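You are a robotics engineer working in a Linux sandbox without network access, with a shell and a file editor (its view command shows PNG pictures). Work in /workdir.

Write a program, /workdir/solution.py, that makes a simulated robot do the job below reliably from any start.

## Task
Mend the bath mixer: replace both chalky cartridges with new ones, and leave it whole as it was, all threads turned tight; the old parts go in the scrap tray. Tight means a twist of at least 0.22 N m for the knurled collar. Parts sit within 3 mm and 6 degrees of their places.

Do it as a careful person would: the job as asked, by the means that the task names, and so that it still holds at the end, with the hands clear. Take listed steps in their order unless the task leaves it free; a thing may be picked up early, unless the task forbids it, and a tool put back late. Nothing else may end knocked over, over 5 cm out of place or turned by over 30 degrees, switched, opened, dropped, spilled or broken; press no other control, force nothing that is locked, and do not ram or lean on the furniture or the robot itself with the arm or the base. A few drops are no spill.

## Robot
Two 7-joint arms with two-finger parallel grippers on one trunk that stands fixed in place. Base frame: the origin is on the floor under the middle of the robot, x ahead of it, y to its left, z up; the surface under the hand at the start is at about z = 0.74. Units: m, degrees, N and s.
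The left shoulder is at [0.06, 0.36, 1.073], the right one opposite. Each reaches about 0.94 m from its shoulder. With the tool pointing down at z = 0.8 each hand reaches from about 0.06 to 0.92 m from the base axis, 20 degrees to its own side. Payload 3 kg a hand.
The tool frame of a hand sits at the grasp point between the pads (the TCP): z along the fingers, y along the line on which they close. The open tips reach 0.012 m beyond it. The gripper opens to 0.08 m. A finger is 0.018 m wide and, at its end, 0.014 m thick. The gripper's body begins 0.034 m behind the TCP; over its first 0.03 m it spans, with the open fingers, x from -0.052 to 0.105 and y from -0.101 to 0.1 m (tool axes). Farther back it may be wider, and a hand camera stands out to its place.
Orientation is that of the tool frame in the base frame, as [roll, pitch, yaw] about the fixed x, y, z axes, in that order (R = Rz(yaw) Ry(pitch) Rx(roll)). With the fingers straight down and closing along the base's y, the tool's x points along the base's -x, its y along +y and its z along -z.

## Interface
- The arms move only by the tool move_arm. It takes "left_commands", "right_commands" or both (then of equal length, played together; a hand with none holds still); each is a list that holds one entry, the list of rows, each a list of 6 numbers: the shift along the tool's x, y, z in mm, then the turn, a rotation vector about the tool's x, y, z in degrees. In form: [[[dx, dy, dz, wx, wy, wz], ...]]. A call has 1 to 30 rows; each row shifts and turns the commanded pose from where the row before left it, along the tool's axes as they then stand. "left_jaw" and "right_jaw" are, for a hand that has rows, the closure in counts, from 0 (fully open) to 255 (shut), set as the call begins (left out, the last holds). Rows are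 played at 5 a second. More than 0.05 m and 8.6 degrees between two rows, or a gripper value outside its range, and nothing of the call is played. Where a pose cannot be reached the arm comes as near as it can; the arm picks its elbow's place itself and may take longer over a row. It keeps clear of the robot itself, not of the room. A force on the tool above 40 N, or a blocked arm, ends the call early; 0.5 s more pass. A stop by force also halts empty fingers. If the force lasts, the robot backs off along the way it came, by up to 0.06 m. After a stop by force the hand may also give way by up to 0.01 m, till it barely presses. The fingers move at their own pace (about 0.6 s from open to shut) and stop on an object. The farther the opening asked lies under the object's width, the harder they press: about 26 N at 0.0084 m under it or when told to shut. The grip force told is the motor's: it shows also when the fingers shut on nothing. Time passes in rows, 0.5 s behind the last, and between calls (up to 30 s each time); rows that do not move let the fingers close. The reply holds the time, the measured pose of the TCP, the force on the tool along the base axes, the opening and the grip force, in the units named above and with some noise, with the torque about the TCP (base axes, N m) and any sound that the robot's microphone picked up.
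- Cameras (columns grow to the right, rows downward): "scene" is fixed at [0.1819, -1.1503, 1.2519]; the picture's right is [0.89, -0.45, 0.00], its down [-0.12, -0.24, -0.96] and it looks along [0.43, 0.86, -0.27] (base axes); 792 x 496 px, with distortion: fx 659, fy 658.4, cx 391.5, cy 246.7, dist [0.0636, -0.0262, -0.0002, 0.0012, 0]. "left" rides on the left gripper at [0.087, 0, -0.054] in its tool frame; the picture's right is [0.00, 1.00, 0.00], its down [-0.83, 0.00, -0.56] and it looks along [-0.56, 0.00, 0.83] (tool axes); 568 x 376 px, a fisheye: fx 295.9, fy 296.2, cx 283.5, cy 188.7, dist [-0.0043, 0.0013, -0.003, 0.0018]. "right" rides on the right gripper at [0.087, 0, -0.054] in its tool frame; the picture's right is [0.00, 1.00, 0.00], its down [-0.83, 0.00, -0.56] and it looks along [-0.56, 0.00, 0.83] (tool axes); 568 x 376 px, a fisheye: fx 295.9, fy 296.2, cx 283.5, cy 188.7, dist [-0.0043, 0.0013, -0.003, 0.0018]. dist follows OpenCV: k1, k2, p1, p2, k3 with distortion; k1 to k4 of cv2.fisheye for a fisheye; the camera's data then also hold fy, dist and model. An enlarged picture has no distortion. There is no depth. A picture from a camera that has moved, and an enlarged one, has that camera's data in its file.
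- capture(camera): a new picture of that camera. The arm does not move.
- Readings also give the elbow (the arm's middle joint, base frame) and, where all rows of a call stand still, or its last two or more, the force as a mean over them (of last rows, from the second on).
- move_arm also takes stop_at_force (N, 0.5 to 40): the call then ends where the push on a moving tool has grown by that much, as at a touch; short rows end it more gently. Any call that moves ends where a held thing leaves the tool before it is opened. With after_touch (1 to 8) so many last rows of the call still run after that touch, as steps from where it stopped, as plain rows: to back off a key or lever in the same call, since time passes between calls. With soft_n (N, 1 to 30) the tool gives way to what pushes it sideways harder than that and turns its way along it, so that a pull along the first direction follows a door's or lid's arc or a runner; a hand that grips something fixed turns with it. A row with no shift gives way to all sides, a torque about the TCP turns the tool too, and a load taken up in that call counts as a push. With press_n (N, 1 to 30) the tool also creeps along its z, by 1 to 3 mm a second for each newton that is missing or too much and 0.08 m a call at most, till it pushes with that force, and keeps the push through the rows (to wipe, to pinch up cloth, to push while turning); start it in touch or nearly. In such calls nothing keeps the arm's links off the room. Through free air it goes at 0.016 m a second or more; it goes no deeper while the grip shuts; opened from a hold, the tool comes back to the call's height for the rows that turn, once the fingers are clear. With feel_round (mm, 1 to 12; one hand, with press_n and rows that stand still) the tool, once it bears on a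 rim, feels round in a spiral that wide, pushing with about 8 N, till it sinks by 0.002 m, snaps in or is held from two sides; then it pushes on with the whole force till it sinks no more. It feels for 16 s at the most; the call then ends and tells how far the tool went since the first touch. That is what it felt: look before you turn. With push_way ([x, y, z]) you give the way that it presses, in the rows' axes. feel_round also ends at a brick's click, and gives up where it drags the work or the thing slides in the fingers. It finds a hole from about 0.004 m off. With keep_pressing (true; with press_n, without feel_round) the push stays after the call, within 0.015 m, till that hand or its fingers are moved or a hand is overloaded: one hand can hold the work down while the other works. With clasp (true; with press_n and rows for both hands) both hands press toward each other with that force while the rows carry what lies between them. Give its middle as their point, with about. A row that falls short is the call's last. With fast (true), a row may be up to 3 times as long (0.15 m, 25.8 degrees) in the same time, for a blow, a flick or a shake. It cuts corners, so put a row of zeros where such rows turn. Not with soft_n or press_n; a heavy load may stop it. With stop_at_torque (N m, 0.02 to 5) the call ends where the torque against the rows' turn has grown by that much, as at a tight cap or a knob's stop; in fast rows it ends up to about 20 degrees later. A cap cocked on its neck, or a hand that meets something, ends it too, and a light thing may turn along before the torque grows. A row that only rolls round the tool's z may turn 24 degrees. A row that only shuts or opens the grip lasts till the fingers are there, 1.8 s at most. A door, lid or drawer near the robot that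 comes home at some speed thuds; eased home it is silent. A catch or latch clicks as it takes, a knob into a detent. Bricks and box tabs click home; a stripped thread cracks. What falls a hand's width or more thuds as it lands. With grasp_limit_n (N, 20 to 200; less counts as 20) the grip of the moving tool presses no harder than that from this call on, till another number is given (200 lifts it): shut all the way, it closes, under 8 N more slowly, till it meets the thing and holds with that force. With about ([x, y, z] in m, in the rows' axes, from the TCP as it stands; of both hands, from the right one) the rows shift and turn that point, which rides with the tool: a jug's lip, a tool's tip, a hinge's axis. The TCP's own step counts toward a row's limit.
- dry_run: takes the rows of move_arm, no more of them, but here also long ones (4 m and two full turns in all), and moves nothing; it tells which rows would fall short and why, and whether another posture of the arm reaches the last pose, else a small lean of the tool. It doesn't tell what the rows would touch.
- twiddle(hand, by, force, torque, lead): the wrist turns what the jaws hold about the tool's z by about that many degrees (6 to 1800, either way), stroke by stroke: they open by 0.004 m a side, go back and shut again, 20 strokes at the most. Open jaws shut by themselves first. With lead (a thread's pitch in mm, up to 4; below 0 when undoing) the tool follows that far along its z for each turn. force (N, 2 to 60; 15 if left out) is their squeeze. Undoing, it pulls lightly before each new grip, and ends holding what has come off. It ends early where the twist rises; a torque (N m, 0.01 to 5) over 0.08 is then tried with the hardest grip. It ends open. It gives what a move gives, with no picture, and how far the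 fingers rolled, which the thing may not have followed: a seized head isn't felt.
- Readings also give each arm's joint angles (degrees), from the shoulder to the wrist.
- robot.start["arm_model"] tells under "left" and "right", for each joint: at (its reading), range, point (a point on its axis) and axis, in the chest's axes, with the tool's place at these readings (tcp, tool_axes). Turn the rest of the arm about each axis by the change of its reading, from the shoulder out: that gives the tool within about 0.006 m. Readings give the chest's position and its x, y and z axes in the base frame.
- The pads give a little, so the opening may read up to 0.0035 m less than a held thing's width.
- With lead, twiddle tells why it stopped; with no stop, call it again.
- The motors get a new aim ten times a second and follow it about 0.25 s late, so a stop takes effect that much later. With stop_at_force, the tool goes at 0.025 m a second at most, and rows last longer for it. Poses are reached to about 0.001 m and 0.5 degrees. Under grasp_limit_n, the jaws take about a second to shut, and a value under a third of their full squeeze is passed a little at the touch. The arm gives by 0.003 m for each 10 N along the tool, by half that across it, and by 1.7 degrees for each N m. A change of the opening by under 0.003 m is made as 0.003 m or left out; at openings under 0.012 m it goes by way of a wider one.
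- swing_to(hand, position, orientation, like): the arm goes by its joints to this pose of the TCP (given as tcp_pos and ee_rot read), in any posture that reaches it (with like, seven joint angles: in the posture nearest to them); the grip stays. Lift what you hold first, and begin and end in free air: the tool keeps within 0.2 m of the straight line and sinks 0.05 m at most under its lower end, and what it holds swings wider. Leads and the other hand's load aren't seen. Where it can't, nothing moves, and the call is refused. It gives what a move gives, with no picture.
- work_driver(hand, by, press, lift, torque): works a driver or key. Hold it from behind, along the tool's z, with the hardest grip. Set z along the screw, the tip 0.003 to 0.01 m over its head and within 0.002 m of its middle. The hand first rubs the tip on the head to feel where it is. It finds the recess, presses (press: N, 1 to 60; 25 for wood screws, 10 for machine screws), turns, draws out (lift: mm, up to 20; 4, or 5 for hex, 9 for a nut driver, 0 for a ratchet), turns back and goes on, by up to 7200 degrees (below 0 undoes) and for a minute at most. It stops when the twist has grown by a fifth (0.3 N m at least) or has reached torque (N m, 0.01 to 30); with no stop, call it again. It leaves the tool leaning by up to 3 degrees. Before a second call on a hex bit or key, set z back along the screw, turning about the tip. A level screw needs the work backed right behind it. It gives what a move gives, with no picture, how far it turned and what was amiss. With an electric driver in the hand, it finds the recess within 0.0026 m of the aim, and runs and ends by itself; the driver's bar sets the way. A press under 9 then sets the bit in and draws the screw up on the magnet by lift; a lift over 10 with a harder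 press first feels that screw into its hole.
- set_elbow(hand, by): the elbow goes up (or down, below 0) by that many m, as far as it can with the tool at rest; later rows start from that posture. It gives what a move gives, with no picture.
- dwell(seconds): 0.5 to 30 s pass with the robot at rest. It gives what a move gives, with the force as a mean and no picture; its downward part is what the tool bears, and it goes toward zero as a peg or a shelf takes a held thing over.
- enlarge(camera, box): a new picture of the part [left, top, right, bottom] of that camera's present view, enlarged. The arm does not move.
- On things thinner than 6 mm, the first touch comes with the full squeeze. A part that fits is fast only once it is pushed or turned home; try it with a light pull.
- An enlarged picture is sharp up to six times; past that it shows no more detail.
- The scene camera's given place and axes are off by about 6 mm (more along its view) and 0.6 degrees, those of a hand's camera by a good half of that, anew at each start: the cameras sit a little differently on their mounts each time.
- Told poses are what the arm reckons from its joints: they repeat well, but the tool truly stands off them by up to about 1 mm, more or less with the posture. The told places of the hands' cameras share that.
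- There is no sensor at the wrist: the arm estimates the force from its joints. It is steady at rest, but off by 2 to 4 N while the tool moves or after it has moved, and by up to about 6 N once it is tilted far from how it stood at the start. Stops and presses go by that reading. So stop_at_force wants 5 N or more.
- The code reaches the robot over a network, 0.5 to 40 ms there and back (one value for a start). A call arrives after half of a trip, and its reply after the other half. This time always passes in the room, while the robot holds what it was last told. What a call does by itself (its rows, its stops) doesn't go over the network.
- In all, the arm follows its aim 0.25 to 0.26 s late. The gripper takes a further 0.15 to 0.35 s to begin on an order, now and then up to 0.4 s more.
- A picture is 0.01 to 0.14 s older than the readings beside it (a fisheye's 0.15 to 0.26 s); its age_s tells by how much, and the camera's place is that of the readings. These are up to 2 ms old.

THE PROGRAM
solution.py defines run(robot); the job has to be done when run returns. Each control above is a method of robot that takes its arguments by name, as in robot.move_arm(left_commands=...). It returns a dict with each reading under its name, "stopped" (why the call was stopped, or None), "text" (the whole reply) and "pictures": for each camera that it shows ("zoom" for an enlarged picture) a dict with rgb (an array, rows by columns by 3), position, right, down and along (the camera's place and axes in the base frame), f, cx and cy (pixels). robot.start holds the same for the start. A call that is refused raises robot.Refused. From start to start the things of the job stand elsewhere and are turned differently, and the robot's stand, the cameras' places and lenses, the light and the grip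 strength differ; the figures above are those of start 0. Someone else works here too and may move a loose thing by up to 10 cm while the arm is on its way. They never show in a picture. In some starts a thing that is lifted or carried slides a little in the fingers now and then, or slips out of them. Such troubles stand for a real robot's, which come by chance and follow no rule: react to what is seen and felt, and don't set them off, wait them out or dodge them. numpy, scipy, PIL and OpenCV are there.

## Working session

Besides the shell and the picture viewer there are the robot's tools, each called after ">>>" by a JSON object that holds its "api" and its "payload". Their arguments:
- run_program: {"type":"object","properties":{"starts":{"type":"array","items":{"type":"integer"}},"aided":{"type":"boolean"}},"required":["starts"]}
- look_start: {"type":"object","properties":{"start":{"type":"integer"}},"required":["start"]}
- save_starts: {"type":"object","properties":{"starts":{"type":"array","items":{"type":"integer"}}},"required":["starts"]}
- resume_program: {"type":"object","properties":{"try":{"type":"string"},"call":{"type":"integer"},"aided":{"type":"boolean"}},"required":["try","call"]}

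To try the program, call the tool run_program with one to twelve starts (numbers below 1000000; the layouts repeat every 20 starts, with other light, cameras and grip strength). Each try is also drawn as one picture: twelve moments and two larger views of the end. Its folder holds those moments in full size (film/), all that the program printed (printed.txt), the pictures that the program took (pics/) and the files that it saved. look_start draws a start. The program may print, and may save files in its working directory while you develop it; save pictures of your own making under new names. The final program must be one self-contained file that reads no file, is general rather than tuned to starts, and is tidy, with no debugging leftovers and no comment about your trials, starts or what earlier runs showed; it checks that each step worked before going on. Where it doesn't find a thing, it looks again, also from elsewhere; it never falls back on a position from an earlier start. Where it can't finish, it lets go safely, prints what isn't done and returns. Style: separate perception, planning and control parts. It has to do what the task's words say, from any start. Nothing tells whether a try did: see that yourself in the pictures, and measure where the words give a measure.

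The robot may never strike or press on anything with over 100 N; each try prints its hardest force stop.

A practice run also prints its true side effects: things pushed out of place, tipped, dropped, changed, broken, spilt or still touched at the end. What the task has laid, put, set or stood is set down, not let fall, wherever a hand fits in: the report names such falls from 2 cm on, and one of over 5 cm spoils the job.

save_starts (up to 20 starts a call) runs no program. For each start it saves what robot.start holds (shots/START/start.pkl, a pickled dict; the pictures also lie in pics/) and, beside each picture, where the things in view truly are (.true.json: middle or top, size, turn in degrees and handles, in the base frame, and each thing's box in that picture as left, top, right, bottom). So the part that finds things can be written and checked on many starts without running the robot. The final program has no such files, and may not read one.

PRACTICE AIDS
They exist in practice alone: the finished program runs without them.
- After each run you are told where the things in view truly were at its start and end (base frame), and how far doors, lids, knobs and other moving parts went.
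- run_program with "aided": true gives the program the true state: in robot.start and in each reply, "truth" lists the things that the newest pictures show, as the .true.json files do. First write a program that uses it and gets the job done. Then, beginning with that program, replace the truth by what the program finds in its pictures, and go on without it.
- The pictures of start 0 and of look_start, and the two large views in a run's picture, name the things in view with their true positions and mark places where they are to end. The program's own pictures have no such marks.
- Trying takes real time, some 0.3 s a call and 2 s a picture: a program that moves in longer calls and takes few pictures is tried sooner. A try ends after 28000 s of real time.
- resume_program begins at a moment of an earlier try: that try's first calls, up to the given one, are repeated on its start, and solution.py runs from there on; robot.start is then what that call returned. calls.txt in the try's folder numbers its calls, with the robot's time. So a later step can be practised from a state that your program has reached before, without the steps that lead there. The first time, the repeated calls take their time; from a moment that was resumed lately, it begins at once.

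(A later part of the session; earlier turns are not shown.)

```bash
cd /workdir && cat src/20_view.py
```

```text
# ======================================================================================================
# Perception: pictures, and shapes fitted to their edges
# ======================================================================================================

EDGE_DIRECTIONS = 8
FAINT_EDGE = 4.0       # the slope, in grey levels a pixel, that counts as half an edge


def disc(radius):
    steps = np.arange(-radius, radius + 1)
    return (np.hypot(steps, steps[:, None]) < radius + 0.3).astype(np.uint8)


def saturate(strength):
    return strength ** 2 / (strength ** 2 + FAINT_EDGE ** 2)


class View:
    """A picture and its camera.  `mount` turns the camera's told pose into its true one."""

    def __init__(self, picture, mount=np.eye(4)):
        self.rgb = np.ascontiguousarray(picture["rgb"][..., :3])
        axes = np.array([picture["right"], picture["down"], picture["along"]], float).T
        self.told = pose(picture["position"], Rotation.from_matrix(axes).as_matrix())
        self.place = self.told @ mount
        self.focal = np.array([picture["f"], picture.get("fy", picture["f"])], float)
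        self.centre = np.array([picture["cx"], picture["cy"]], float)
        self.fisheye = np.array(picture["dist"], float) if picture.get("model") == "fisheye" else None
        self.size = np.array(self.rgb.shape[1::-1])
        self._maps = {}

    @property
    def eye(self):
        return self.place[:3, 3]

    def project(self, points, camera=None):
        local = apply(inverse(self.place if camera is None else camera), points)
        if self.fisheye is None:
            return local[..., :2] / np.maximum(local[..., 2:], 1e-6) * self.focal + self.centre
        radius = np.hypot(local[..., :1], local[..., 1:2]) + 1e-12
        angle = np.arctan2(radius, local[..., 2:])
        angle = angle * np.polyval([*self.fisheye[::-1], 1.0], np.minimum(angle, 1.3) ** 2)
        return local[..., :2] * (angle / radius) * self.focal + self.centre

    def rays(self, pixels):
        flat = (np.asarray(pixels, float) - self.centre) / self.focal
        if self.fisheye is None:
            return unit(np.concatenate([flat, np.ones_like(flat[..., :1])], -1)) @ self.place[:3, :3].T
        bent = angle = np.linalg.norm(flat, axis=-1, keepdims=True)
        for _ in range(4):
            angle = bent / np.polyval([*self.fisheye[::-1], 1.0], angle ** 2)
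        return np.concatenate([unit(flat) * np.sin(angle), np.cos(angle)], -1) @ self.place[:3, :3].T

    def on_level(self, pixels, height):
        """Where the pixels' rays meet the level plane at that height."""
        rays = self.rays(pixels)
        return self.eye + rays * ((height - self.eye[2]) / np.minimum(rays[..., 2:], -1e-3))

    def shows(self, pixels, margin=2):
        return ((pixels >= margin) & (pixels <= self.size - 1 - margin)).all(axis=-1)

    def pixel_size(self, point):
        """How many metres one pixel spans at that point."""
        return float(np.linalg.norm(point - self.eye) / self.focal[0])

    def sample(self, image, pixels):
        shape = np.shape(pixels)[:-1] + image.shape[2:]
        if not len(pixels):
            return np.zeros(shape)
        grid = np.asarray(pixels, np.float32).reshape(len(pixels), -1, 2)
        return cv2.remap(image, grid, None, cv2.INTER_LINEAR, borderMode=cv2.BORDER_REPLICATE).reshape(shape)

    def smooth(self):
        return cv2.GaussianBlur(self.rgb.astype(np.float32), (0, 0), 0.7 if self.fisheye is not None else 1.0)

    def tones(self):
        """For each pixel the logarithms of red over green, of blue over green, and of green."""
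        red, green, blue = cv2.split(np.log(self.smooth + 8))
        return cv2.merge([red - green, blue - green, green])

    def slopes(self):
        """The picture's slopes along x and y, colour by colour, relative to its brightness."""
        scale = 0.125 * 150.0 / max(float(np.percentile(self.smooth, 60)), 40.0)
        return [cv2.Sobel(self.smooth, cv2.CV_32F, *order, scale=scale) for order in ((1, 0), (0, 1))]

    def pixels(self):
        return np.stack(np.meshgrid(*map(np.arange, self.size)), -1)

    def silhouette(self, bodies, grow=0):
        """The pixels that the bodies cover, and those within `grow` pixels of them."""
        mask = np.zeros(self.rgb.shape[:2], np.uint8)
        for body in bodies:
            for skin in body.skins(12 * MM):
                skin = skin[(skin - self.eye) @ self.place[:3, 2] > 0.01]
                if len(skin):
                    cv2.fillConvexPoly(mask, cv2.convexHull(np.round(self.project(skin)).astype(np.int32)), 1)
        return cv2.dilate(mask, disc(grow)) > 0

    def slope_across(self, pixels, normals):
        """The strength of an edge at these pixels that runs square to the normals."""
        along_x, along_y = (self.sample(slope, pixels) for slope in self.slopes)
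        across = np.linalg.norm(along_x * normals[..., :1] + along_y * normals[..., 1:], axis=-1)
        lengthwise = np.linalg.norm(along_y * normals[..., :1] - along_x * normals[..., 1:], axis=-1)
        return np.maximum(across - lengthwise, 0)

    def edge_maps(self, slack):
        """For each direction of the normal, how well an edge shows within `slack` pixels (0 to 1)."""
        if slack not in self._maps:
            if slack == 0:
                xx, xy, yy = ((a * b).sum(axis=-1) for a, b in itertools.combinations_with_replacement(self.slopes, 2))
                angles = np.arange(EDGE_DIRECTIONS) * np.pi / EDGE_DIRECTIONS
                across = np.sqrt(np.maximum([c * c * xx + 2 * c * s * xy + s * s * yy
                                             for c, s in zip(np.cos(angles), np.sin(angles))], 0))
                strength = np.maximum(across - np.roll(across, EDGE_DIRECTIONS // 2, axis=0), 0)
                self._maps[0] = saturate(strength).astype(np.float32)
            else:
                self._maps[slack] = np.array([cv2.GaussianBlur(cv2.dilate(layer, disc(slack)), (0, 0), 0.5 * slack)
                                              for layer in self.edge_maps(0)])
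        return self._maps[slack]


def facing(points, eye, body):
    """Which of the points on the body the body itself does not hide from the eye."""
    steps = np.geomspace(0.5 * MM, 130 * MM, 36)[:, None]
    return ~body.contains(points[:, None] + unit(eye - points)[:, None] * steps, 0.1 * MM).any(axis=1)


def unhidden(points, eye, blockers):
    """Which of the points none of the blockers hides from the eye."""
    reach = np.linalg.norm(eye - points, axis=1)[:, None, None]
    steps = np.minimum(np.r_[0.3, 1, np.arange(2, 40, 2), np.arange(40, 200, 5)][:, None] * MM, reach - 0.03)
    sights, seen = points[:, None] + unit(eye - points)[:, None] * steps, np.ones(len(points), bool)
    for blocker in blockers:
        seen[seen] = ~blocker.contains(sights[seen], 0.0).any(axis=1)
    return seen


class Outline:
    """The edges of a body that a view ought to show, as short pieces."""

    def __init__(self, view, body, blockers=(), spacing=6.0):
        self.view, self.place = view, body.place
        size = view.pixel_size(body.place[:3, 3])
        points, tangents = body.edges(view.eye, max(spacing * size, 0.8 * MM))
        shown = view.shows(view.project(points))
        shown[shown] = facing(points[shown], view.eye, body)
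        seen = unhidden(points[shown], view.eye, blockers)
        points, tangents = points[shown][seen], tangents[shown][seen]
        self.weight = min(1.0, seen.sum() / (0.35 * len(seen) + 1))    # little can be told from a mostly hidden body
        self.local = apply(inverse(body.place), points)
        self.pixels = view.project(points)
        self.normals = unit(view.project(points + 0.05 * MM * tangents) - self.pixels) @ [[0, 1], [-1, 0]]

    def scores(self, places, slack, most=160):
        """How well the picture bears out the outline with the body at each of these nearby poses."""
        if not len(self.local):
            return np.zeros(len(places))
        pick = np.linspace(0, len(self.local) - 1, min(most, len(self.local))).astype(int)
        angles = np.arctan2(self.normals[pick, 1], self.normals[pick, 0])
        layers = np.round(angles / np.pi * EDGE_DIRECTIONS).astype(int) % EDGE_DIRECTIONS
        points = self.local[pick] @ places[:, :3, :3].transpose(0, 2, 1) + places[:, None, :3, 3]
        pixels = np.round(self.view.project(points)).astype(int)
        columns, rows = np.clip(pixels, 0, self.view.size - 1).transpose(2, 0, 1)
        return self.weight * (self.view.edge_maps(slack)[layers, rows, columns] * self.view.shows(pixels)).mean(axis=1)

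    def matches(self, spread):
        """For each piece, how far along its normal the likeliest edge lies, and how much it counts."""
        offsets = np.arange(-np.ceil(3 * spread + 1), np.ceil(3 * spread + 1) + 0.25, 0.5)
        if not len(self.local):
            return np.zeros(0), np.zeros(0)
        normals = self.normals[:, None]
        line = self.pixels[:, None] + offsets[:, None] * normals
        sideways = normals @ [[0, 1], [-1, 0]]
        strength = np.mean([self.view.slope_across(line + step * sideways, normals) for step in (-1.5, 0, 1.5)], axis=0)
        before, peak, after = strength[:, :-2], strength[:, 1:-1], strength[:, 2:]
        exact = offsets[1:-1] + 0.25 * np.clip((after - before) / np.maximum(2 * peak - before - after, 1e-6), -1, 1)
        merit = (peak >= before) * (peak > after) * saturate(peak) * np.exp(-0.5 * (exact / spread) ** 2)
        best = np.arange(len(merit)), (merit * peak ** 0.3).argmax(axis=1)
        return exact[best], merit[best]

    def support(self):
        """The share of the outline that the picture shows."""
        return float(self.weight * self.matches(1.2)[1].sum() / (len(self.local) + 5))


@dataclass
class Sighting:
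    """A pose, and the share of the outline that a picture bears out there."""
    place: np.ndarray = None
    support: float = 0.0

    @property
    def good(self):
        return self.support >= 0.45

    @property
    def plain(self):
        """Whether it can be trusted even where the thing was not expected."""
        return self.support >= 0.6


def refine(view, body, pivot, doubt, blockers):
    """Draws the body onto the picture's edges by least squares.

    `doubt` holds the standard deviations of its shifts (mm) along and its turns about the pivot's axes.
    """
    def place(step):
        return pivot @ nudge(step) @ inverse(pivot) @ body.place

    step, doubt = np.zeros(6), np.array(doubt, float)
    for spread in (3.0, 2.0, 2.0, 1.5, 1.2, 1.0):
        outline = Outline(view, Body(body.solids, place(step)), blockers)
        offsets, weights = outline.matches(spread)
        slopes = np.array([((view.project(apply(place(step + 1e-3 * change), outline.local)) - outline.pixels)
                            * outline.normals).sum(axis=1) / 1e-3 for change in np.diag(doubt)]).T
        weights = weights / max(spread, 2.0) ** 2
        stiffness = slopes.T @ (slopes * weights[:, None]) + np.eye(6)
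        step = step + np.linalg.solve(stiffness, slopes.T @ (weights * offsets) - step / doubt) * doubt
    return Sighting(place(step), Outline(view, Body(body.solids, place(step)), blockers).support())


def sweep(outline, axes, reach, step, slack, count):
    """The best few poses on a grid of shifts round the outline's own, each with its score."""
    shifts = lattice(*(np.arange(-np.ceil(most / step), np.ceil(most / step) + 1) * step for most in reach)) @ axes.T
    places = np.tile(outline.place, (len(shifts), 1, 1))
    places[:, :3, 3] += shifts
    scores, best = outline.scores(places, slack), []
    for _ in range(count):
        index = scores.argmax()
        best.append((scores[index], places[index]))
        scores[np.linalg.norm(shifts - shifts[index], axis=1) < 1.8 * step] = 0
    return best


def fit(view, solids, guesses, reach, doubt, blockers=(), pivot=None):
    """Finds the solids in the picture, up to `reach` mm from one of the guessed poses.

    Reach and doubt go by the pivot's axes; without one, by the base's axes at the solids' origin.
    """
    axes, reach = np.eye(3) if pivot is None else pivot[:3, :3], np.array(reach) * MM
    size = view.pixel_size(guesses[0][:3, 3])
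    step = max(2.5 * size, reach.max() / (16 if np.count_nonzero(reach) < 3 else 6))
    slack = int(round(0.7 * step / size))
    rough = [found for guess in guesses
             for found in sweep(Outline(view, Body(solids, guess), blockers), axes, reach, step, slack, 4)]
    rough.sort(key=lambda found: -found[0])
    finer = [sweep(Outline(view, Body(solids, place), blockers), axes, np.minimum(reach, step), step / 3,
                   max(1, slack // 3), 1)[0] for _, place in rough[:8]]
    finer.sort(key=lambda found: -found[0])
    return max((refine(view, Body(solids, place), pose(place[:3, 3]) if pivot is None else pivot, doubt, blockers)
                for _, place in finer[:2]), key=lambda sighting: sighting.support)
```

```bash
cd /workdir && cat src/30_world.py
```

```text
# ======================================================================================================
# Perception: what stands where
# ======================================================================================================

TABLE_HEIGHT = 0.74
WORK_AREA = np.array([[0.25, -0.53], [1.02, 0.56]])


def red(tones):
    return (tones[..., 0] > 0.35) & (tones[..., 1] > -0.5)


def blue(tones):
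    return tones[..., 1] - tones[..., 0] > 0.35


def brass(tones):
    return tones[..., 1] < -0.75


def chalky(tones):
    return tones[..., 1] > -0.4


def wooden(tones):
    return (tones[..., 1] < -0.22) & (tones[..., 1] > -0.75)


def black(tones):
    return (tones[..., 2] < np.log(85)) & (np.abs(tones[..., 1]) < 0.3)


def any_colour(tones):
    return np.ones(tones.shape[:-1], bool)


def in_work_area(points):
    return ((points[..., :2] > WORK_AREA[0]) & (points[..., :2] < WORK_AREA[1])).all(axis=-1)


@dataclass(eq=False)
class Thing:
    """A thing, and where it is thought to be: on the table, or with a holder (a tap, the tray, a hand)."""
    name: str
    kind: Kind
    tint: object = any_colour
    holder: object = None
    local: np.ndarray = None
    lost: bool = True
    rested: np.ndarray = None    # its last pose out of a hand

    @property
    def place(self):
        return self.local if self.holder is None else self.holder.place @ self.local

    @property
    def body(self):
        return Body(self.kind.solids, self.place)

    @property
    def middle(self):
        return apply(self.place, UP * self.kind.height / 2)

    @property
    def tilt(self):
        return angle_between(self.place[:3, 2], UP)

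    @property
    def lying(self):
        return 20 < self.tilt < 160

    def note(self, place, holder=None):
        self.local = place if holder is None else inverse(holder.place) @ place
        self.holder, self.lost = holder, False
        if not isinstance(holder, Hand):
            self.rested = place


@dataclass(eq=False)
class Tap(Thing):
    """One side of the mixer, with the parts that it came with and the cartridge that it is to get."""
    old: Thing = None
    collar: Thing = None
    handle: Thing = None
    new: Thing = None
    handle_turn: float = 0.0
    tight: bool = False

    def bears(self, part, highest=None):
        """Whether the part sits straight on this tap, at its seat or at least no higher than that."""
        if part is None or part.lost or part.holder is not self:
            return False
        twist = wrap(heading(part.local[:3, 0]) - self.handle_turn, part.kind.period) if part.kind.period else 0
        return part.local[2, 3] < (highest or part.kind.seat + 3 * MM) and part.tilt < 4 and abs(twist) < 4


class World:
    """All that is known of the table and the things on it."""

    def __init__(self):
        self.table = TABLE_HEIGHT
        self.mixer = self.leaflet = None
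        self.strays = []
        self.tray, self.block = Thing("scrap tray", TRAYS, black), Thing("spares block", BLOCKS, wooden)
        self.spares = [Thing("new cartridge", CARTRIDGES, brass) for _ in range(2)]
        self.taps = [Tap(f"{name} tap", PILLARS, old=Thing(f"old {name} cartridge", CARTRIDGES, chalky),
                         collar=Thing(f"{name} collar", COLLARS), handle=Thing(f"{name} handle", HANDLES, tint))
                     for name, tint in (("hot", red), ("cold", blue))]
        self.parts = self.spares + [part for tap in self.taps for part in (tap.old, tap.collar, tap.handle)]
        self.things = [self.tray, self.block, *self.parts, *self.taps]

    def place_mixer(self, place):
        """Notes the mixer, whole, at that pose."""
        self.mixer = place
        for tap, side in zip(self.taps, (1, -1)):
            tap.note(place @ pose((0, side * TAP_SPACING / 2, 0)))
            for part in (tap.old, tap.collar, tap.handle):
                part.note(lifted(tap.place, part.kind.seat), tap)

    def lose(self, thing):
        """Keeps only where the thing was last."""
        thing.note(thing.place)
        thing.lost = True

    def faults(self):
        """What is not yet as it should be."""
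        for tap in self.taps:
            if tap.old.lost or tap.old.holder is not self.tray:
                yield f"The {tap.old.name} is not in the scrap tray."
            for name, part in (("new cartridge", tap.new), ("collar", tap.collar), ("handle", tap.handle)):
                if not tap.bears(part):
                    yield f"The {tap.name} has no {name} in its place."
            if not tap.tight:
                yield f"The {tap.collar.name} has not been tightened."

    def held_by(self, holder):
        return [part for part in self.parts if part.holder is holder and not part.lost]

    def stack(self, tap):
        """The tap's pillar and the parts on it, as solids."""
        return (*PILLAR, *(Body(part.kind.solids, part.local) for part in self.held_by(tap)))

    def top(self, tap):
        return Body(self.stack(tap), tap.place).skin()[:, 2].max()

    def loose(self):
        """The things that stand free, or may do so."""
        return [thing for thing in self.things
                if thing not in self.taps and (thing.lost or thing.holder in (None, self.tray))]

    def bodies(self, but=()):
        """All that stands on the table or on the mixer."""
        fixtures = (BOARD, self.mixer), (PIPES, self.mixer), (LEAFLET + LEAFLET_STAND, self.leaflet)
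        fixed = [Body(solids, place) for solids, place in fixtures if place is not None]
        return fixed + [thing.body for thing in self.things
                        if not thing.lost and thing not in but and not isinstance(thing.holder, Hand)]

    def hazards(self):
        """Room to keep out of: round things that are not made out, and over a tap on which a lost part may hang."""
        lost = [part for part in self.parts if part.lost and part.local is not None]
        return self.strays + [Body(PERCH, tap.place) for tap in self.taps
                              if any(level_distance(part.middle, tap.middle) < 0.05 for part in lost)]

    def surfaces(self, but=()):
        """The things on which a part may come to rest, each with the height at which it does and its colour."""
        board = [] if self.mixer is None else [(Body(BOARD, self.mixer), 20 * MM, wooden)]
        others = (self.tray, TRAY_FLOOR), (self.block, BLOCKS.height)
        return board + [(thing.body, height, thing.tint) for thing, height in others
                        if not thing.lost and thing not in but]

    def floor(self, position, but=()):
        """The point under that position at which a part would come to rest."""
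        position = np.array([*position[:2], self.table])
        heights = [height for body, height, _ in self.surfaces(but) if body.distance(position + UP * MM) < 0]
        return position + UP * max(heights, default=0)


class Camera:
    """A hand's camera."""

    def __init__(self, robot, side, tool):
        self.robot, self.side = robot, side
        self.lens = View(robot.start["pictures"][side])
        self.in_tool = inverse(tool) @ self.lens.told
        self.mount = np.eye(4)
        self.table_tone = None

    def wide(self):
        return View(self.robot.capture(camera=self.side)["pictures"][self.side], self.mount)

    def close(self, tool, points, margin):
        """An enlarged picture of the points and of `margin` metres round them."""
        camera = tool @ self.in_tool @ self.mount
        pixels = np.clip(self.lens.project(points, camera), 0, self.lens.size)
        spare = margin / np.linalg.norm(points.mean(axis=0) - camera[:3, 3]) * self.lens.focal[0]
        half = np.clip(np.ptp(pixels, axis=0).max() / 2 + spare, self.lens.size[0] / 12, self.lens.size[1] / 2 - 1)
        middle = np.clip((pixels.min(axis=0) + pixels.max(axis=0)) / 2, half, self.lens.size - half)
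        box = [int(edge) for edge in (*(middle - half), *(middle + half))]
        return View(self.robot.enlarge(camera=self.side, box=box)["pictures"]["zoom"], self.mount)

    def calibrate(self, sightings, foot, doubt):
        """Works out the camera's mount from views of a tap, and tells where the tap's foot truly is.

        The foot is known to within `doubt` mm across the table.
        """
        marks = np.array([[0, 0, 60], [0, 0, 95], [0, 0, 130]]) * MM
        doubts = np.array([3, 3, 3, 0.3, 0.3, 0.3, doubt, doubt, 0.8])

        def misfit(values):
            mount, points = nudge(values[:6]), foot + values[6:] * MM + marks
            errors = [apply(inverse(view.told @ mount), points) - apply(inverse(view.place) @ place, marks)
                      for view, place in sightings]
            return np.r_[np.ravel(errors) / (0.8 * MM), values / doubts]

        values = least_squares(misfit, np.zeros(9), loss="soft_l1").x
        self.mount = nudge(values[:6])
        return foot + values[6:] * MM

    def not_table(self, view, world):
        """Two masks of a wide picture: the work area, and the pixels in it that have not the table's colour."""
        area = in_work_area(view.on_level(view.pixels, world.table))
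        area &= (view.rays(view.pixels) @ view.place[:3, 2] > np.cos(np.radians(58)))
        if self.table_tone is None:
            self.table_tone = np.median(view.tones[area], axis=0)
        off = view.tones - self.table_tone
        return area, area & ((np.hypot(off[..., 0], off[..., 1]) > 0.12) | (off[..., 2] < -0.85))


def blobs(view, mask, height):
    """The middles, at that height, and the areas of the mask's patches that have a sharp edge."""
    mask = cv2.morphologyEx(mask.astype(np.uint8), cv2.MORPH_OPEN, disc(1))
    count, labels, stats, centres = cv2.connectedComponentsWithStats(mask)
    rim = mask > cv2.erode(mask, disc(1))
    sharp = cv2.dilate((np.hypot(*view.slopes).max(axis=-1) > 2 * FAINT_EDGE).astype(np.uint8), disc(1)) > 0
    sharp_rims, rims = (np.bincount(labels[pixels], minlength=count) for pixels in (rim & sharp, rim))
    sharpness = sharp_rims / np.maximum(rims, 1)
    middles = view.on_level(centres[1:], height)
    return [(middle, area * view.pixel_size(middle) ** 2)
            for middle, area, share in zip(middles, stats[1:, cv2.CC_STAT_AREA], sharpness[1:]) if share > 0.4]


class Sight:
    """Finds things with the hands' cameras, and keeps the world up to date.  It moves nothing."""

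    def __init__(self, world):
        self.world = world
        self.hunches = {}     # for lost things, where the last look showed something like them
        self.glimpses = {}    # for lost things, the sightings that were not plain enough to go by

    def blockers(self, hand, but=(), clear=()):
        """What may hide something from the hand's camera, leaving out some things and some solids."""
        held = [part.body for part in self.world.held_by(hand) if part not in but]
        bodies = [Body(jaws(hand.width), hand.place), *held, *self.world.bodies(but)]
        return [body for body in bodies if body.solids not in clear]

    @staticmethod
    def has_its_colour(view, thing, place, blockers):
        if not thing.kind.marks:
            return True
        marks = Body(thing.kind.marks, place).skin(3 * MM)
        marks = marks[view.shows(view.project(marks))]
        marks = marks[facing(marks, view.eye, Body(thing.kind.solids, place)) & unhidden(marks, view.eye, blockers)]
        return len(marks) < 10 or thing.tint(view.sample(view.tones, view.project(marks))).mean() > 0.4

    def find_mixer(self, hand, view):
        """Looks for a red cap with a blue one at the taps' spacing, and checks the whole shape there."""
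        world, height = self.world, HANDLES.seat + HANDLES.height
        blueness = cv2.GaussianBlur(view.tones[..., 1] - view.tones[..., 0], (0, 0), 2)
        yaws, candidates = np.arange(0, 360, 2), []
        for cap, area in blobs(view, red(view.tones), world.table + height):
            if in_work_area(cap) and 100e-6 < area < 900e-6:
                places = [pose(cap - UP * height, turn("z", yaw)) @ pose((0, -TAP_SPACING / 2, 0)) for yaw in yaws]
                others = view.project([apply(place, (0, -TAP_SPACING / 2, height)) for place in places])
                merits = view.sample(blueness, others) * view.shows(others)
                candidates.append((merits.max() + min(area / 400e-6, 1), places[merits.argmax()]))
        whole = (*BOARD, *PIPES, *(Body(kind.solids, pose((0, side * TAP_SPACING / 2, kind.seat)))
                                   for side in (1, -1) for kind in (PILLARS, COLLARS, HANDLES)))
        for _, place in sorted(candidates, key=lambda candidate: -candidate[0])[:3]:
            close = hand.camera.close(hand.place, Body(whole, place).skin(20 * MM), 15 * MM)
            guesses = [spun(place, yaw) for yaw in (-6, -3, 0, 3, 6)]
            sighting = fit(close, whole, guesses, (14, 14, 0), (5, 5, 3, 0.3, 0.3, 3), self.blockers(hand))
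            if sighting.good:
                yaw = heading(sighting.place[:3, 0])
                world.place_mixer(pose([*sighting.place[:2, 3], world.table], turn("z", yaw)))
                return

    def find_leaflet(self, hand, view):
        """Looks for a large white patch with a straight front edge of the leaflet's width."""
        world = self.world
        white = hand.camera.not_table(view, world)[1] & chalky(view.tones) & ~black(view.tones)
        white &= ~view.silhouette(self.blockers(hand), 3)
        white = cv2.morphologyEx(white.astype(np.uint8), cv2.MORPH_OPEN, disc(2))
        _, labels, stats, _ = cv2.connectedComponentsWithStats(white)
        areas = stats[:, cv2.CC_STAT_AREA] * (np.arange(len(stats)) > 0)
        if areas.max() < 500:
            return
        patch = view.on_level(view.pixels[areas[labels] > 0.15 * areas.max()], world.table)
        hull = cv2.approxPolyDP(cv2.convexHull(patch[:, :2].astype(np.float32)), 0.01, True)[:, 0]
        guesses = []
        for start, end in zip(hull, np.roll(hull, -1, axis=0)):
            place = pose([*(start + end) / 2, world.table], turn("z", heading(end - start) + 90))
            if np.linalg.norm(end - start) > 0.25 and apply(inverse(place), view.eye)[0] < 0:
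                guesses += [spun(place, yaw) @ pose((0, shift, 0)) for yaw in (-2, 0, 2) for shift in (-0.05, 0, 0.05)]
        if guesses:
            sighting = fit(view, LEAFLET, guesses, (25, 25, 0), (8, 8, 1, 0.2, 0.5, 2), self.blockers(hand))
            world.leaflet = sighting.place if sighting.good else None

    def recognise(self, hand, thing, spot):
        """The best that an enlarged picture shows of the thing near that spot: standing, lying or leaning."""
        world, kind = self.world, thing.kind
        floor = world.floor(spot, [thing])
        view = hand.camera.close(hand.place, Body(kind.solids, kind.resting(floor)).skin(), 35 * MM)
        blockers = self.blockers(hand, [thing], clear=[TRAY])
        cases = [(floor, (0,), 0.5)] + [(floor, kind.falls, 4)] * bool(kind.falls)
        near = [body for body in world.bodies([thing]) if body.distance(floor + UP * 10 * MM) < 30 * MM]
        if kind.falls and near:
            cases += [(floor * [1, 1, 0] + UP * world.table, (22, 45, 67, 112, 135, 157), 9)]
        best = Sighting()
        for ground, tilts, tilt_doubt in cases:
            guesses = [kind.resting(ground, yaw, tilt) for tilt in tilts
                       for yaw in (range(0, 360, 12) if tilt % 180 else np.arange(0, kind.period or 1, 7.5))]
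            doubt = 4, 4, max(1.5, tilt_doubt / 2), tilt_doubt, tilt_doubt, 5
            sighting = fit(view, kind.solids, guesses, (22, 22, 0), doubt, blockers)
            skin = Body(kind.solids, sighting.place).skin()
            overlap = sum(body.contains(skin, 2 * MM).mean() for body in blockers)
            if sighting.support > best.support and overlap < 0.1:
                best = sighting if self.has_its_colour(view, thing, sighting.place, blockers) else best
            if best.plain:
                break
        return best

    def note_resting(self, thing, place):
        """Notes the thing at that pose, but square on what it rests on if it is nearly so."""
        tray = self.world.tray
        if abs(place[2, 2]) > np.cos(np.radians(3)):
            place = pose(place[:3, 3], turn_onto(place[:3, 2], UP * np.sign(place[2, 2])) @ place[:3, :3])
        thing.note(place)
        gap = thing.body.skin()[:, 2].min() - self.world.floor(thing.middle, [thing])[2]
        in_tray = (thing is not tray and not tray.lost
                   and tray.body.distance(np.r_[thing.middle[:2], tray.middle[2]]) < -5 * MM)
        thing.note(lifted(place, -gap if abs(gap) < 6 * MM else 0.0), tray if in_tray else None)

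    def take_stock(self, hand):
        """Compares a wide picture with the world, and looks closer where they differ."""
        world, view, self.hunches = self.world, hand.camera.wide(), {}
        if world.mixer is None:
            self.find_mixer(hand, view)
        if world.mixer is None:
            return
        if world.leaflet is None:
            self.find_leaflet(hand, view)
        area, covered = hand.camera.not_table(view, world)

        def in_sight(but=()):
            return area & ~view.silhouette(self.blockers(hand, but), 5)

        def strange():
            return [spot for spot, size in blobs(view, covered & in_sight(), world.table + 0.02) if size > 150e-6]

        for thing in world.loose():
            free = in_sight([thing, *world.held_by(thing)])
            if not thing.lost:
                own = view.silhouette([thing.body])
                framed = view.shows(view.project(thing.body.skin(20 * MM))).all()
                gone = framed and (own & free).sum() > 0.6 * own.sum() > 0 and covered[own & free].mean() < 0.2
                if not gone and not any(level_distance(spot, thing.middle) < 0.17 for spot in strange()):
                    continue
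                thing.lost = gone
            self.search(hand, thing, self.likely_spots(hand, view, thing, covered, free), view.eye)
        world.strays = [stray for stray in world.strays if not (view.silhouette([stray]) & in_sight()).any()]
        world.strays += [Body(STRAY, pose([*spot[:2], world.table])) for spot in strange()]

    def likely_spots(self, hand, view, thing, covered, free):
        """Where a wide picture has patches of the thing's size and colour, nearest to its last place first."""
        world, kind = self.world, thing.kind
        masks = [(covered & free, 0.0)]
        if thing.lost and thing in world.parts:
            bare = covered & ~view.silhouette(self.blockers(hand, clear=[BOARD, TRAY, BLOCK]), 3)
            masks += [(bare & view.silhouette([body], 5) & ~tint(view.tones), height)
                      for body, height, tint in world.surfaces()]
        size = np.prod(np.sort(np.ptp(Body(kind.solids, np.eye(4)).skin(), axis=0))[1:])
        tinted = True if kind is HANDLES else thing.tint(view.tones)
        spots = [spot for mask, height in masks
                 for spot, extent in blobs(view, mask & tinted, world.table + height + kind.height / 3)
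                 if 0.05 * size < extent < 2.5 * size]
        return spots if thing.local is None else sorted(spots, key=lambda spot: level_distance(spot, thing.middle))

    def search(self, hand, thing, spots, eye):
        """Looks closer at the first few of these spots for the thing."""
        best, tried, most = Sighting(), [], 4 if thing.lost else 2
        for spot in spots:
            if not best.plain and len(tried) < most and all(level_distance(spot, other) > 0.015 for other in tried):
                tried.append(spot)
                best = max(best, self.recognise(hand, thing, spot), key=lambda sighting: sighting.support)
        if best.plain or best.good and self.seen_twice(thing, best.place, eye):
            self.glimpses.pop(thing, None)
            self.note_resting(thing, best.place)
        elif thing.lost and best.support > 0.27:
            self.hunches[thing] = apply(best.place, UP * thing.kind.height / 2)

    def seen_twice(self, thing, place, eye):
        """Notes a faint sighting; tells whether one from elsewhere showed the same."""
        ends = apply(place, np.outer([0, thing.kind.height], UP))
        earlier = self.glimpses.setdefault(thing, [])
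        earlier.append((eye, ends))
        return any(np.linalg.norm(eye - other_eye) > 0.04 and np.abs(ends - other_ends).max() < 7 * MM
                   for other_eye, other_ends in earlier)

    def fit_tap(self, hand, view, tap, reach=(5, 5, 0)):
        """Finds the tap, with all that is on it, in an enlarged picture."""
        world = self.world
        guess = pose([*tap.place[:2, 3], world.table], tap.place[:3, :3])
        return fit(view, world.stack(tap), [guess], reach, (3, 3, 0.8 + reach[2] / 3, 0.3, 0.3, 3),
                   self.blockers(hand, [tap, *world.held_by(tap)]), pivot=lifted(guess, COLLARS.entry))

    def note_tap(self, tap, sighting):
        tap.note(pose(apply(sighting.place, UP * COLLARS.entry) - UP * COLLARS.entry, tap.place[:3, :3]))

    def check(self, hand, thing):
        """Whether an enlarged picture shows the thing about where it is thought to be; notes just where."""
        if thing.holder in self.world.taps:
            return self.check_on_tap(hand, thing, thing.holder)
        view = hand.camera.close(hand.place, thing.body.skin(), 20 * MM)
        blockers = self.blockers(hand, [thing, *self.world.held_by(thing)], clear=[TRAY])
        level = abs(wrap(thing.tilt, 180)) < 3
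        turns = range(-42, 43, 6) if thing.kind.period or not level else (0,)
        guesses = [swivelled(thing.place, thing.middle, yaw) for yaw in turns]
        doubt = (3, 3, 0.8, 0.4, 0.4, 4) if level else (3, 3, 1.5, 4, 4, 4)
        sighting = fit(view, thing.kind.solids, guesses, (12, 12, 0), doubt, blockers)
        found = sighting.good and self.has_its_colour(view, thing, sighting.place, blockers)
        if found:
            self.note_resting(thing, sighting.place)
        return found

    def check_on_tap(self, hand, part, tap):
        """Whether an enlarged picture shows the part on the tap; notes at what height."""
        guess = part.local if part.holder is tap else pose(UP * (part.kind.rest + 10 * MM), turn("z", tap.handle_turn))
        points = Body((*self.world.stack(tap), Body(part.kind.solids, guess)), tap.place).skin()
        upper = points[points[:, 2] > tap.place[2, 3] + 50 * MM]
        view = hand.camera.close(hand.place, upper, (30 if part.lost else 8) * MM)
        sighting = self.fit_tap(hand, view, tap)
        if sighting.good:
            self.note_tap(tap, sighting)
        blockers = self.blockers(hand, [part])
        centred = tap.place @ pose(UP * guess[2, 3], turn("z", heading(guess[:3, 0])))
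        guesses = [spun(centred, yaw) for yaw in (np.arange(-45, 45, 7.5) if part.kind.period else [0])]
        sighting = fit(view, part.kind.solids, guesses, (0, 0, 12), (0.3, 0.3, 2, 1, 1, 4), blockers)
        if sighting.support < 0.55:
            tilts = [turn("z", way) @ turn("y", tilt) @ turn("z", -way) for tilt in (6, 16, 26, 36, 46)
                     for way in np.linspace(0, 360, int(4 + 10 * tilt * part.kind.height), endpoint=False)]
            guesses = [pose(guess[:3, 3], tilt @ guess[:3, :3]) for guess in guesses[::3] for tilt in tilts]
            askew = fit(view, part.kind.solids, guesses, (8, 8, 20), (2, 2, 2, 5, 5, 5), blockers)
            sighting = askew if askew.support > sighting.support + 0.05 else sighting
        found = sighting.good and self.has_its_colour(view, part, sighting.place, blockers)
        if found:
            part.note(sighting.place, tap)
        return found

    def check_grip(self, hand, part, tap=None):
        """Whether the part shows in the fingers; notes how it sits there, and where the tap under it is."""
        points = part.body.skin()
        if tap is not None:
            points = np.vstack([points, lifted(tap.place, 55 * MM)[:3, 3] + lattice([-0.02, 0.02], [-0.02, 0.02], [0])])
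        view = hand.camera.close(hand.place, points, 8 * MM)
        blockers = self.blockers(hand, [part])
        rotation = turn_onto(part.local[:3, 2], part.local[:3, 2] * [1, 0, 1]) @ part.local[:3, :3]
        centred = pose(part.local[:3, 3] * [1, 0, 1], rotation)
        sighting = Sighting()
        for pitches, reach in (((0,), (3, 1.2, 3)), (range(-48, 49, 6), (14, 0, 22))):
            if sighting.support < 0.55:
                guesses = [hand.place @ pose(rotation=turn("y", pitch)) @ centred for pitch in pitches]
                other = fit(view, part.kind.solids, guesses, reach, (3, 0.7, 3, 1, 4, 4), blockers, pivot=hand.place)
                sighting = other if other.support > sighting.support + 0.03 else sighting
        if sighting.support < 0.35:
            return False
        part.note(sighting.place, hand)
        if tap is not None:
            sighting = self.fit_tap(hand, view, tap)
            if sighting.good:
                self.note_tap(tap, sighting)
        return True
```

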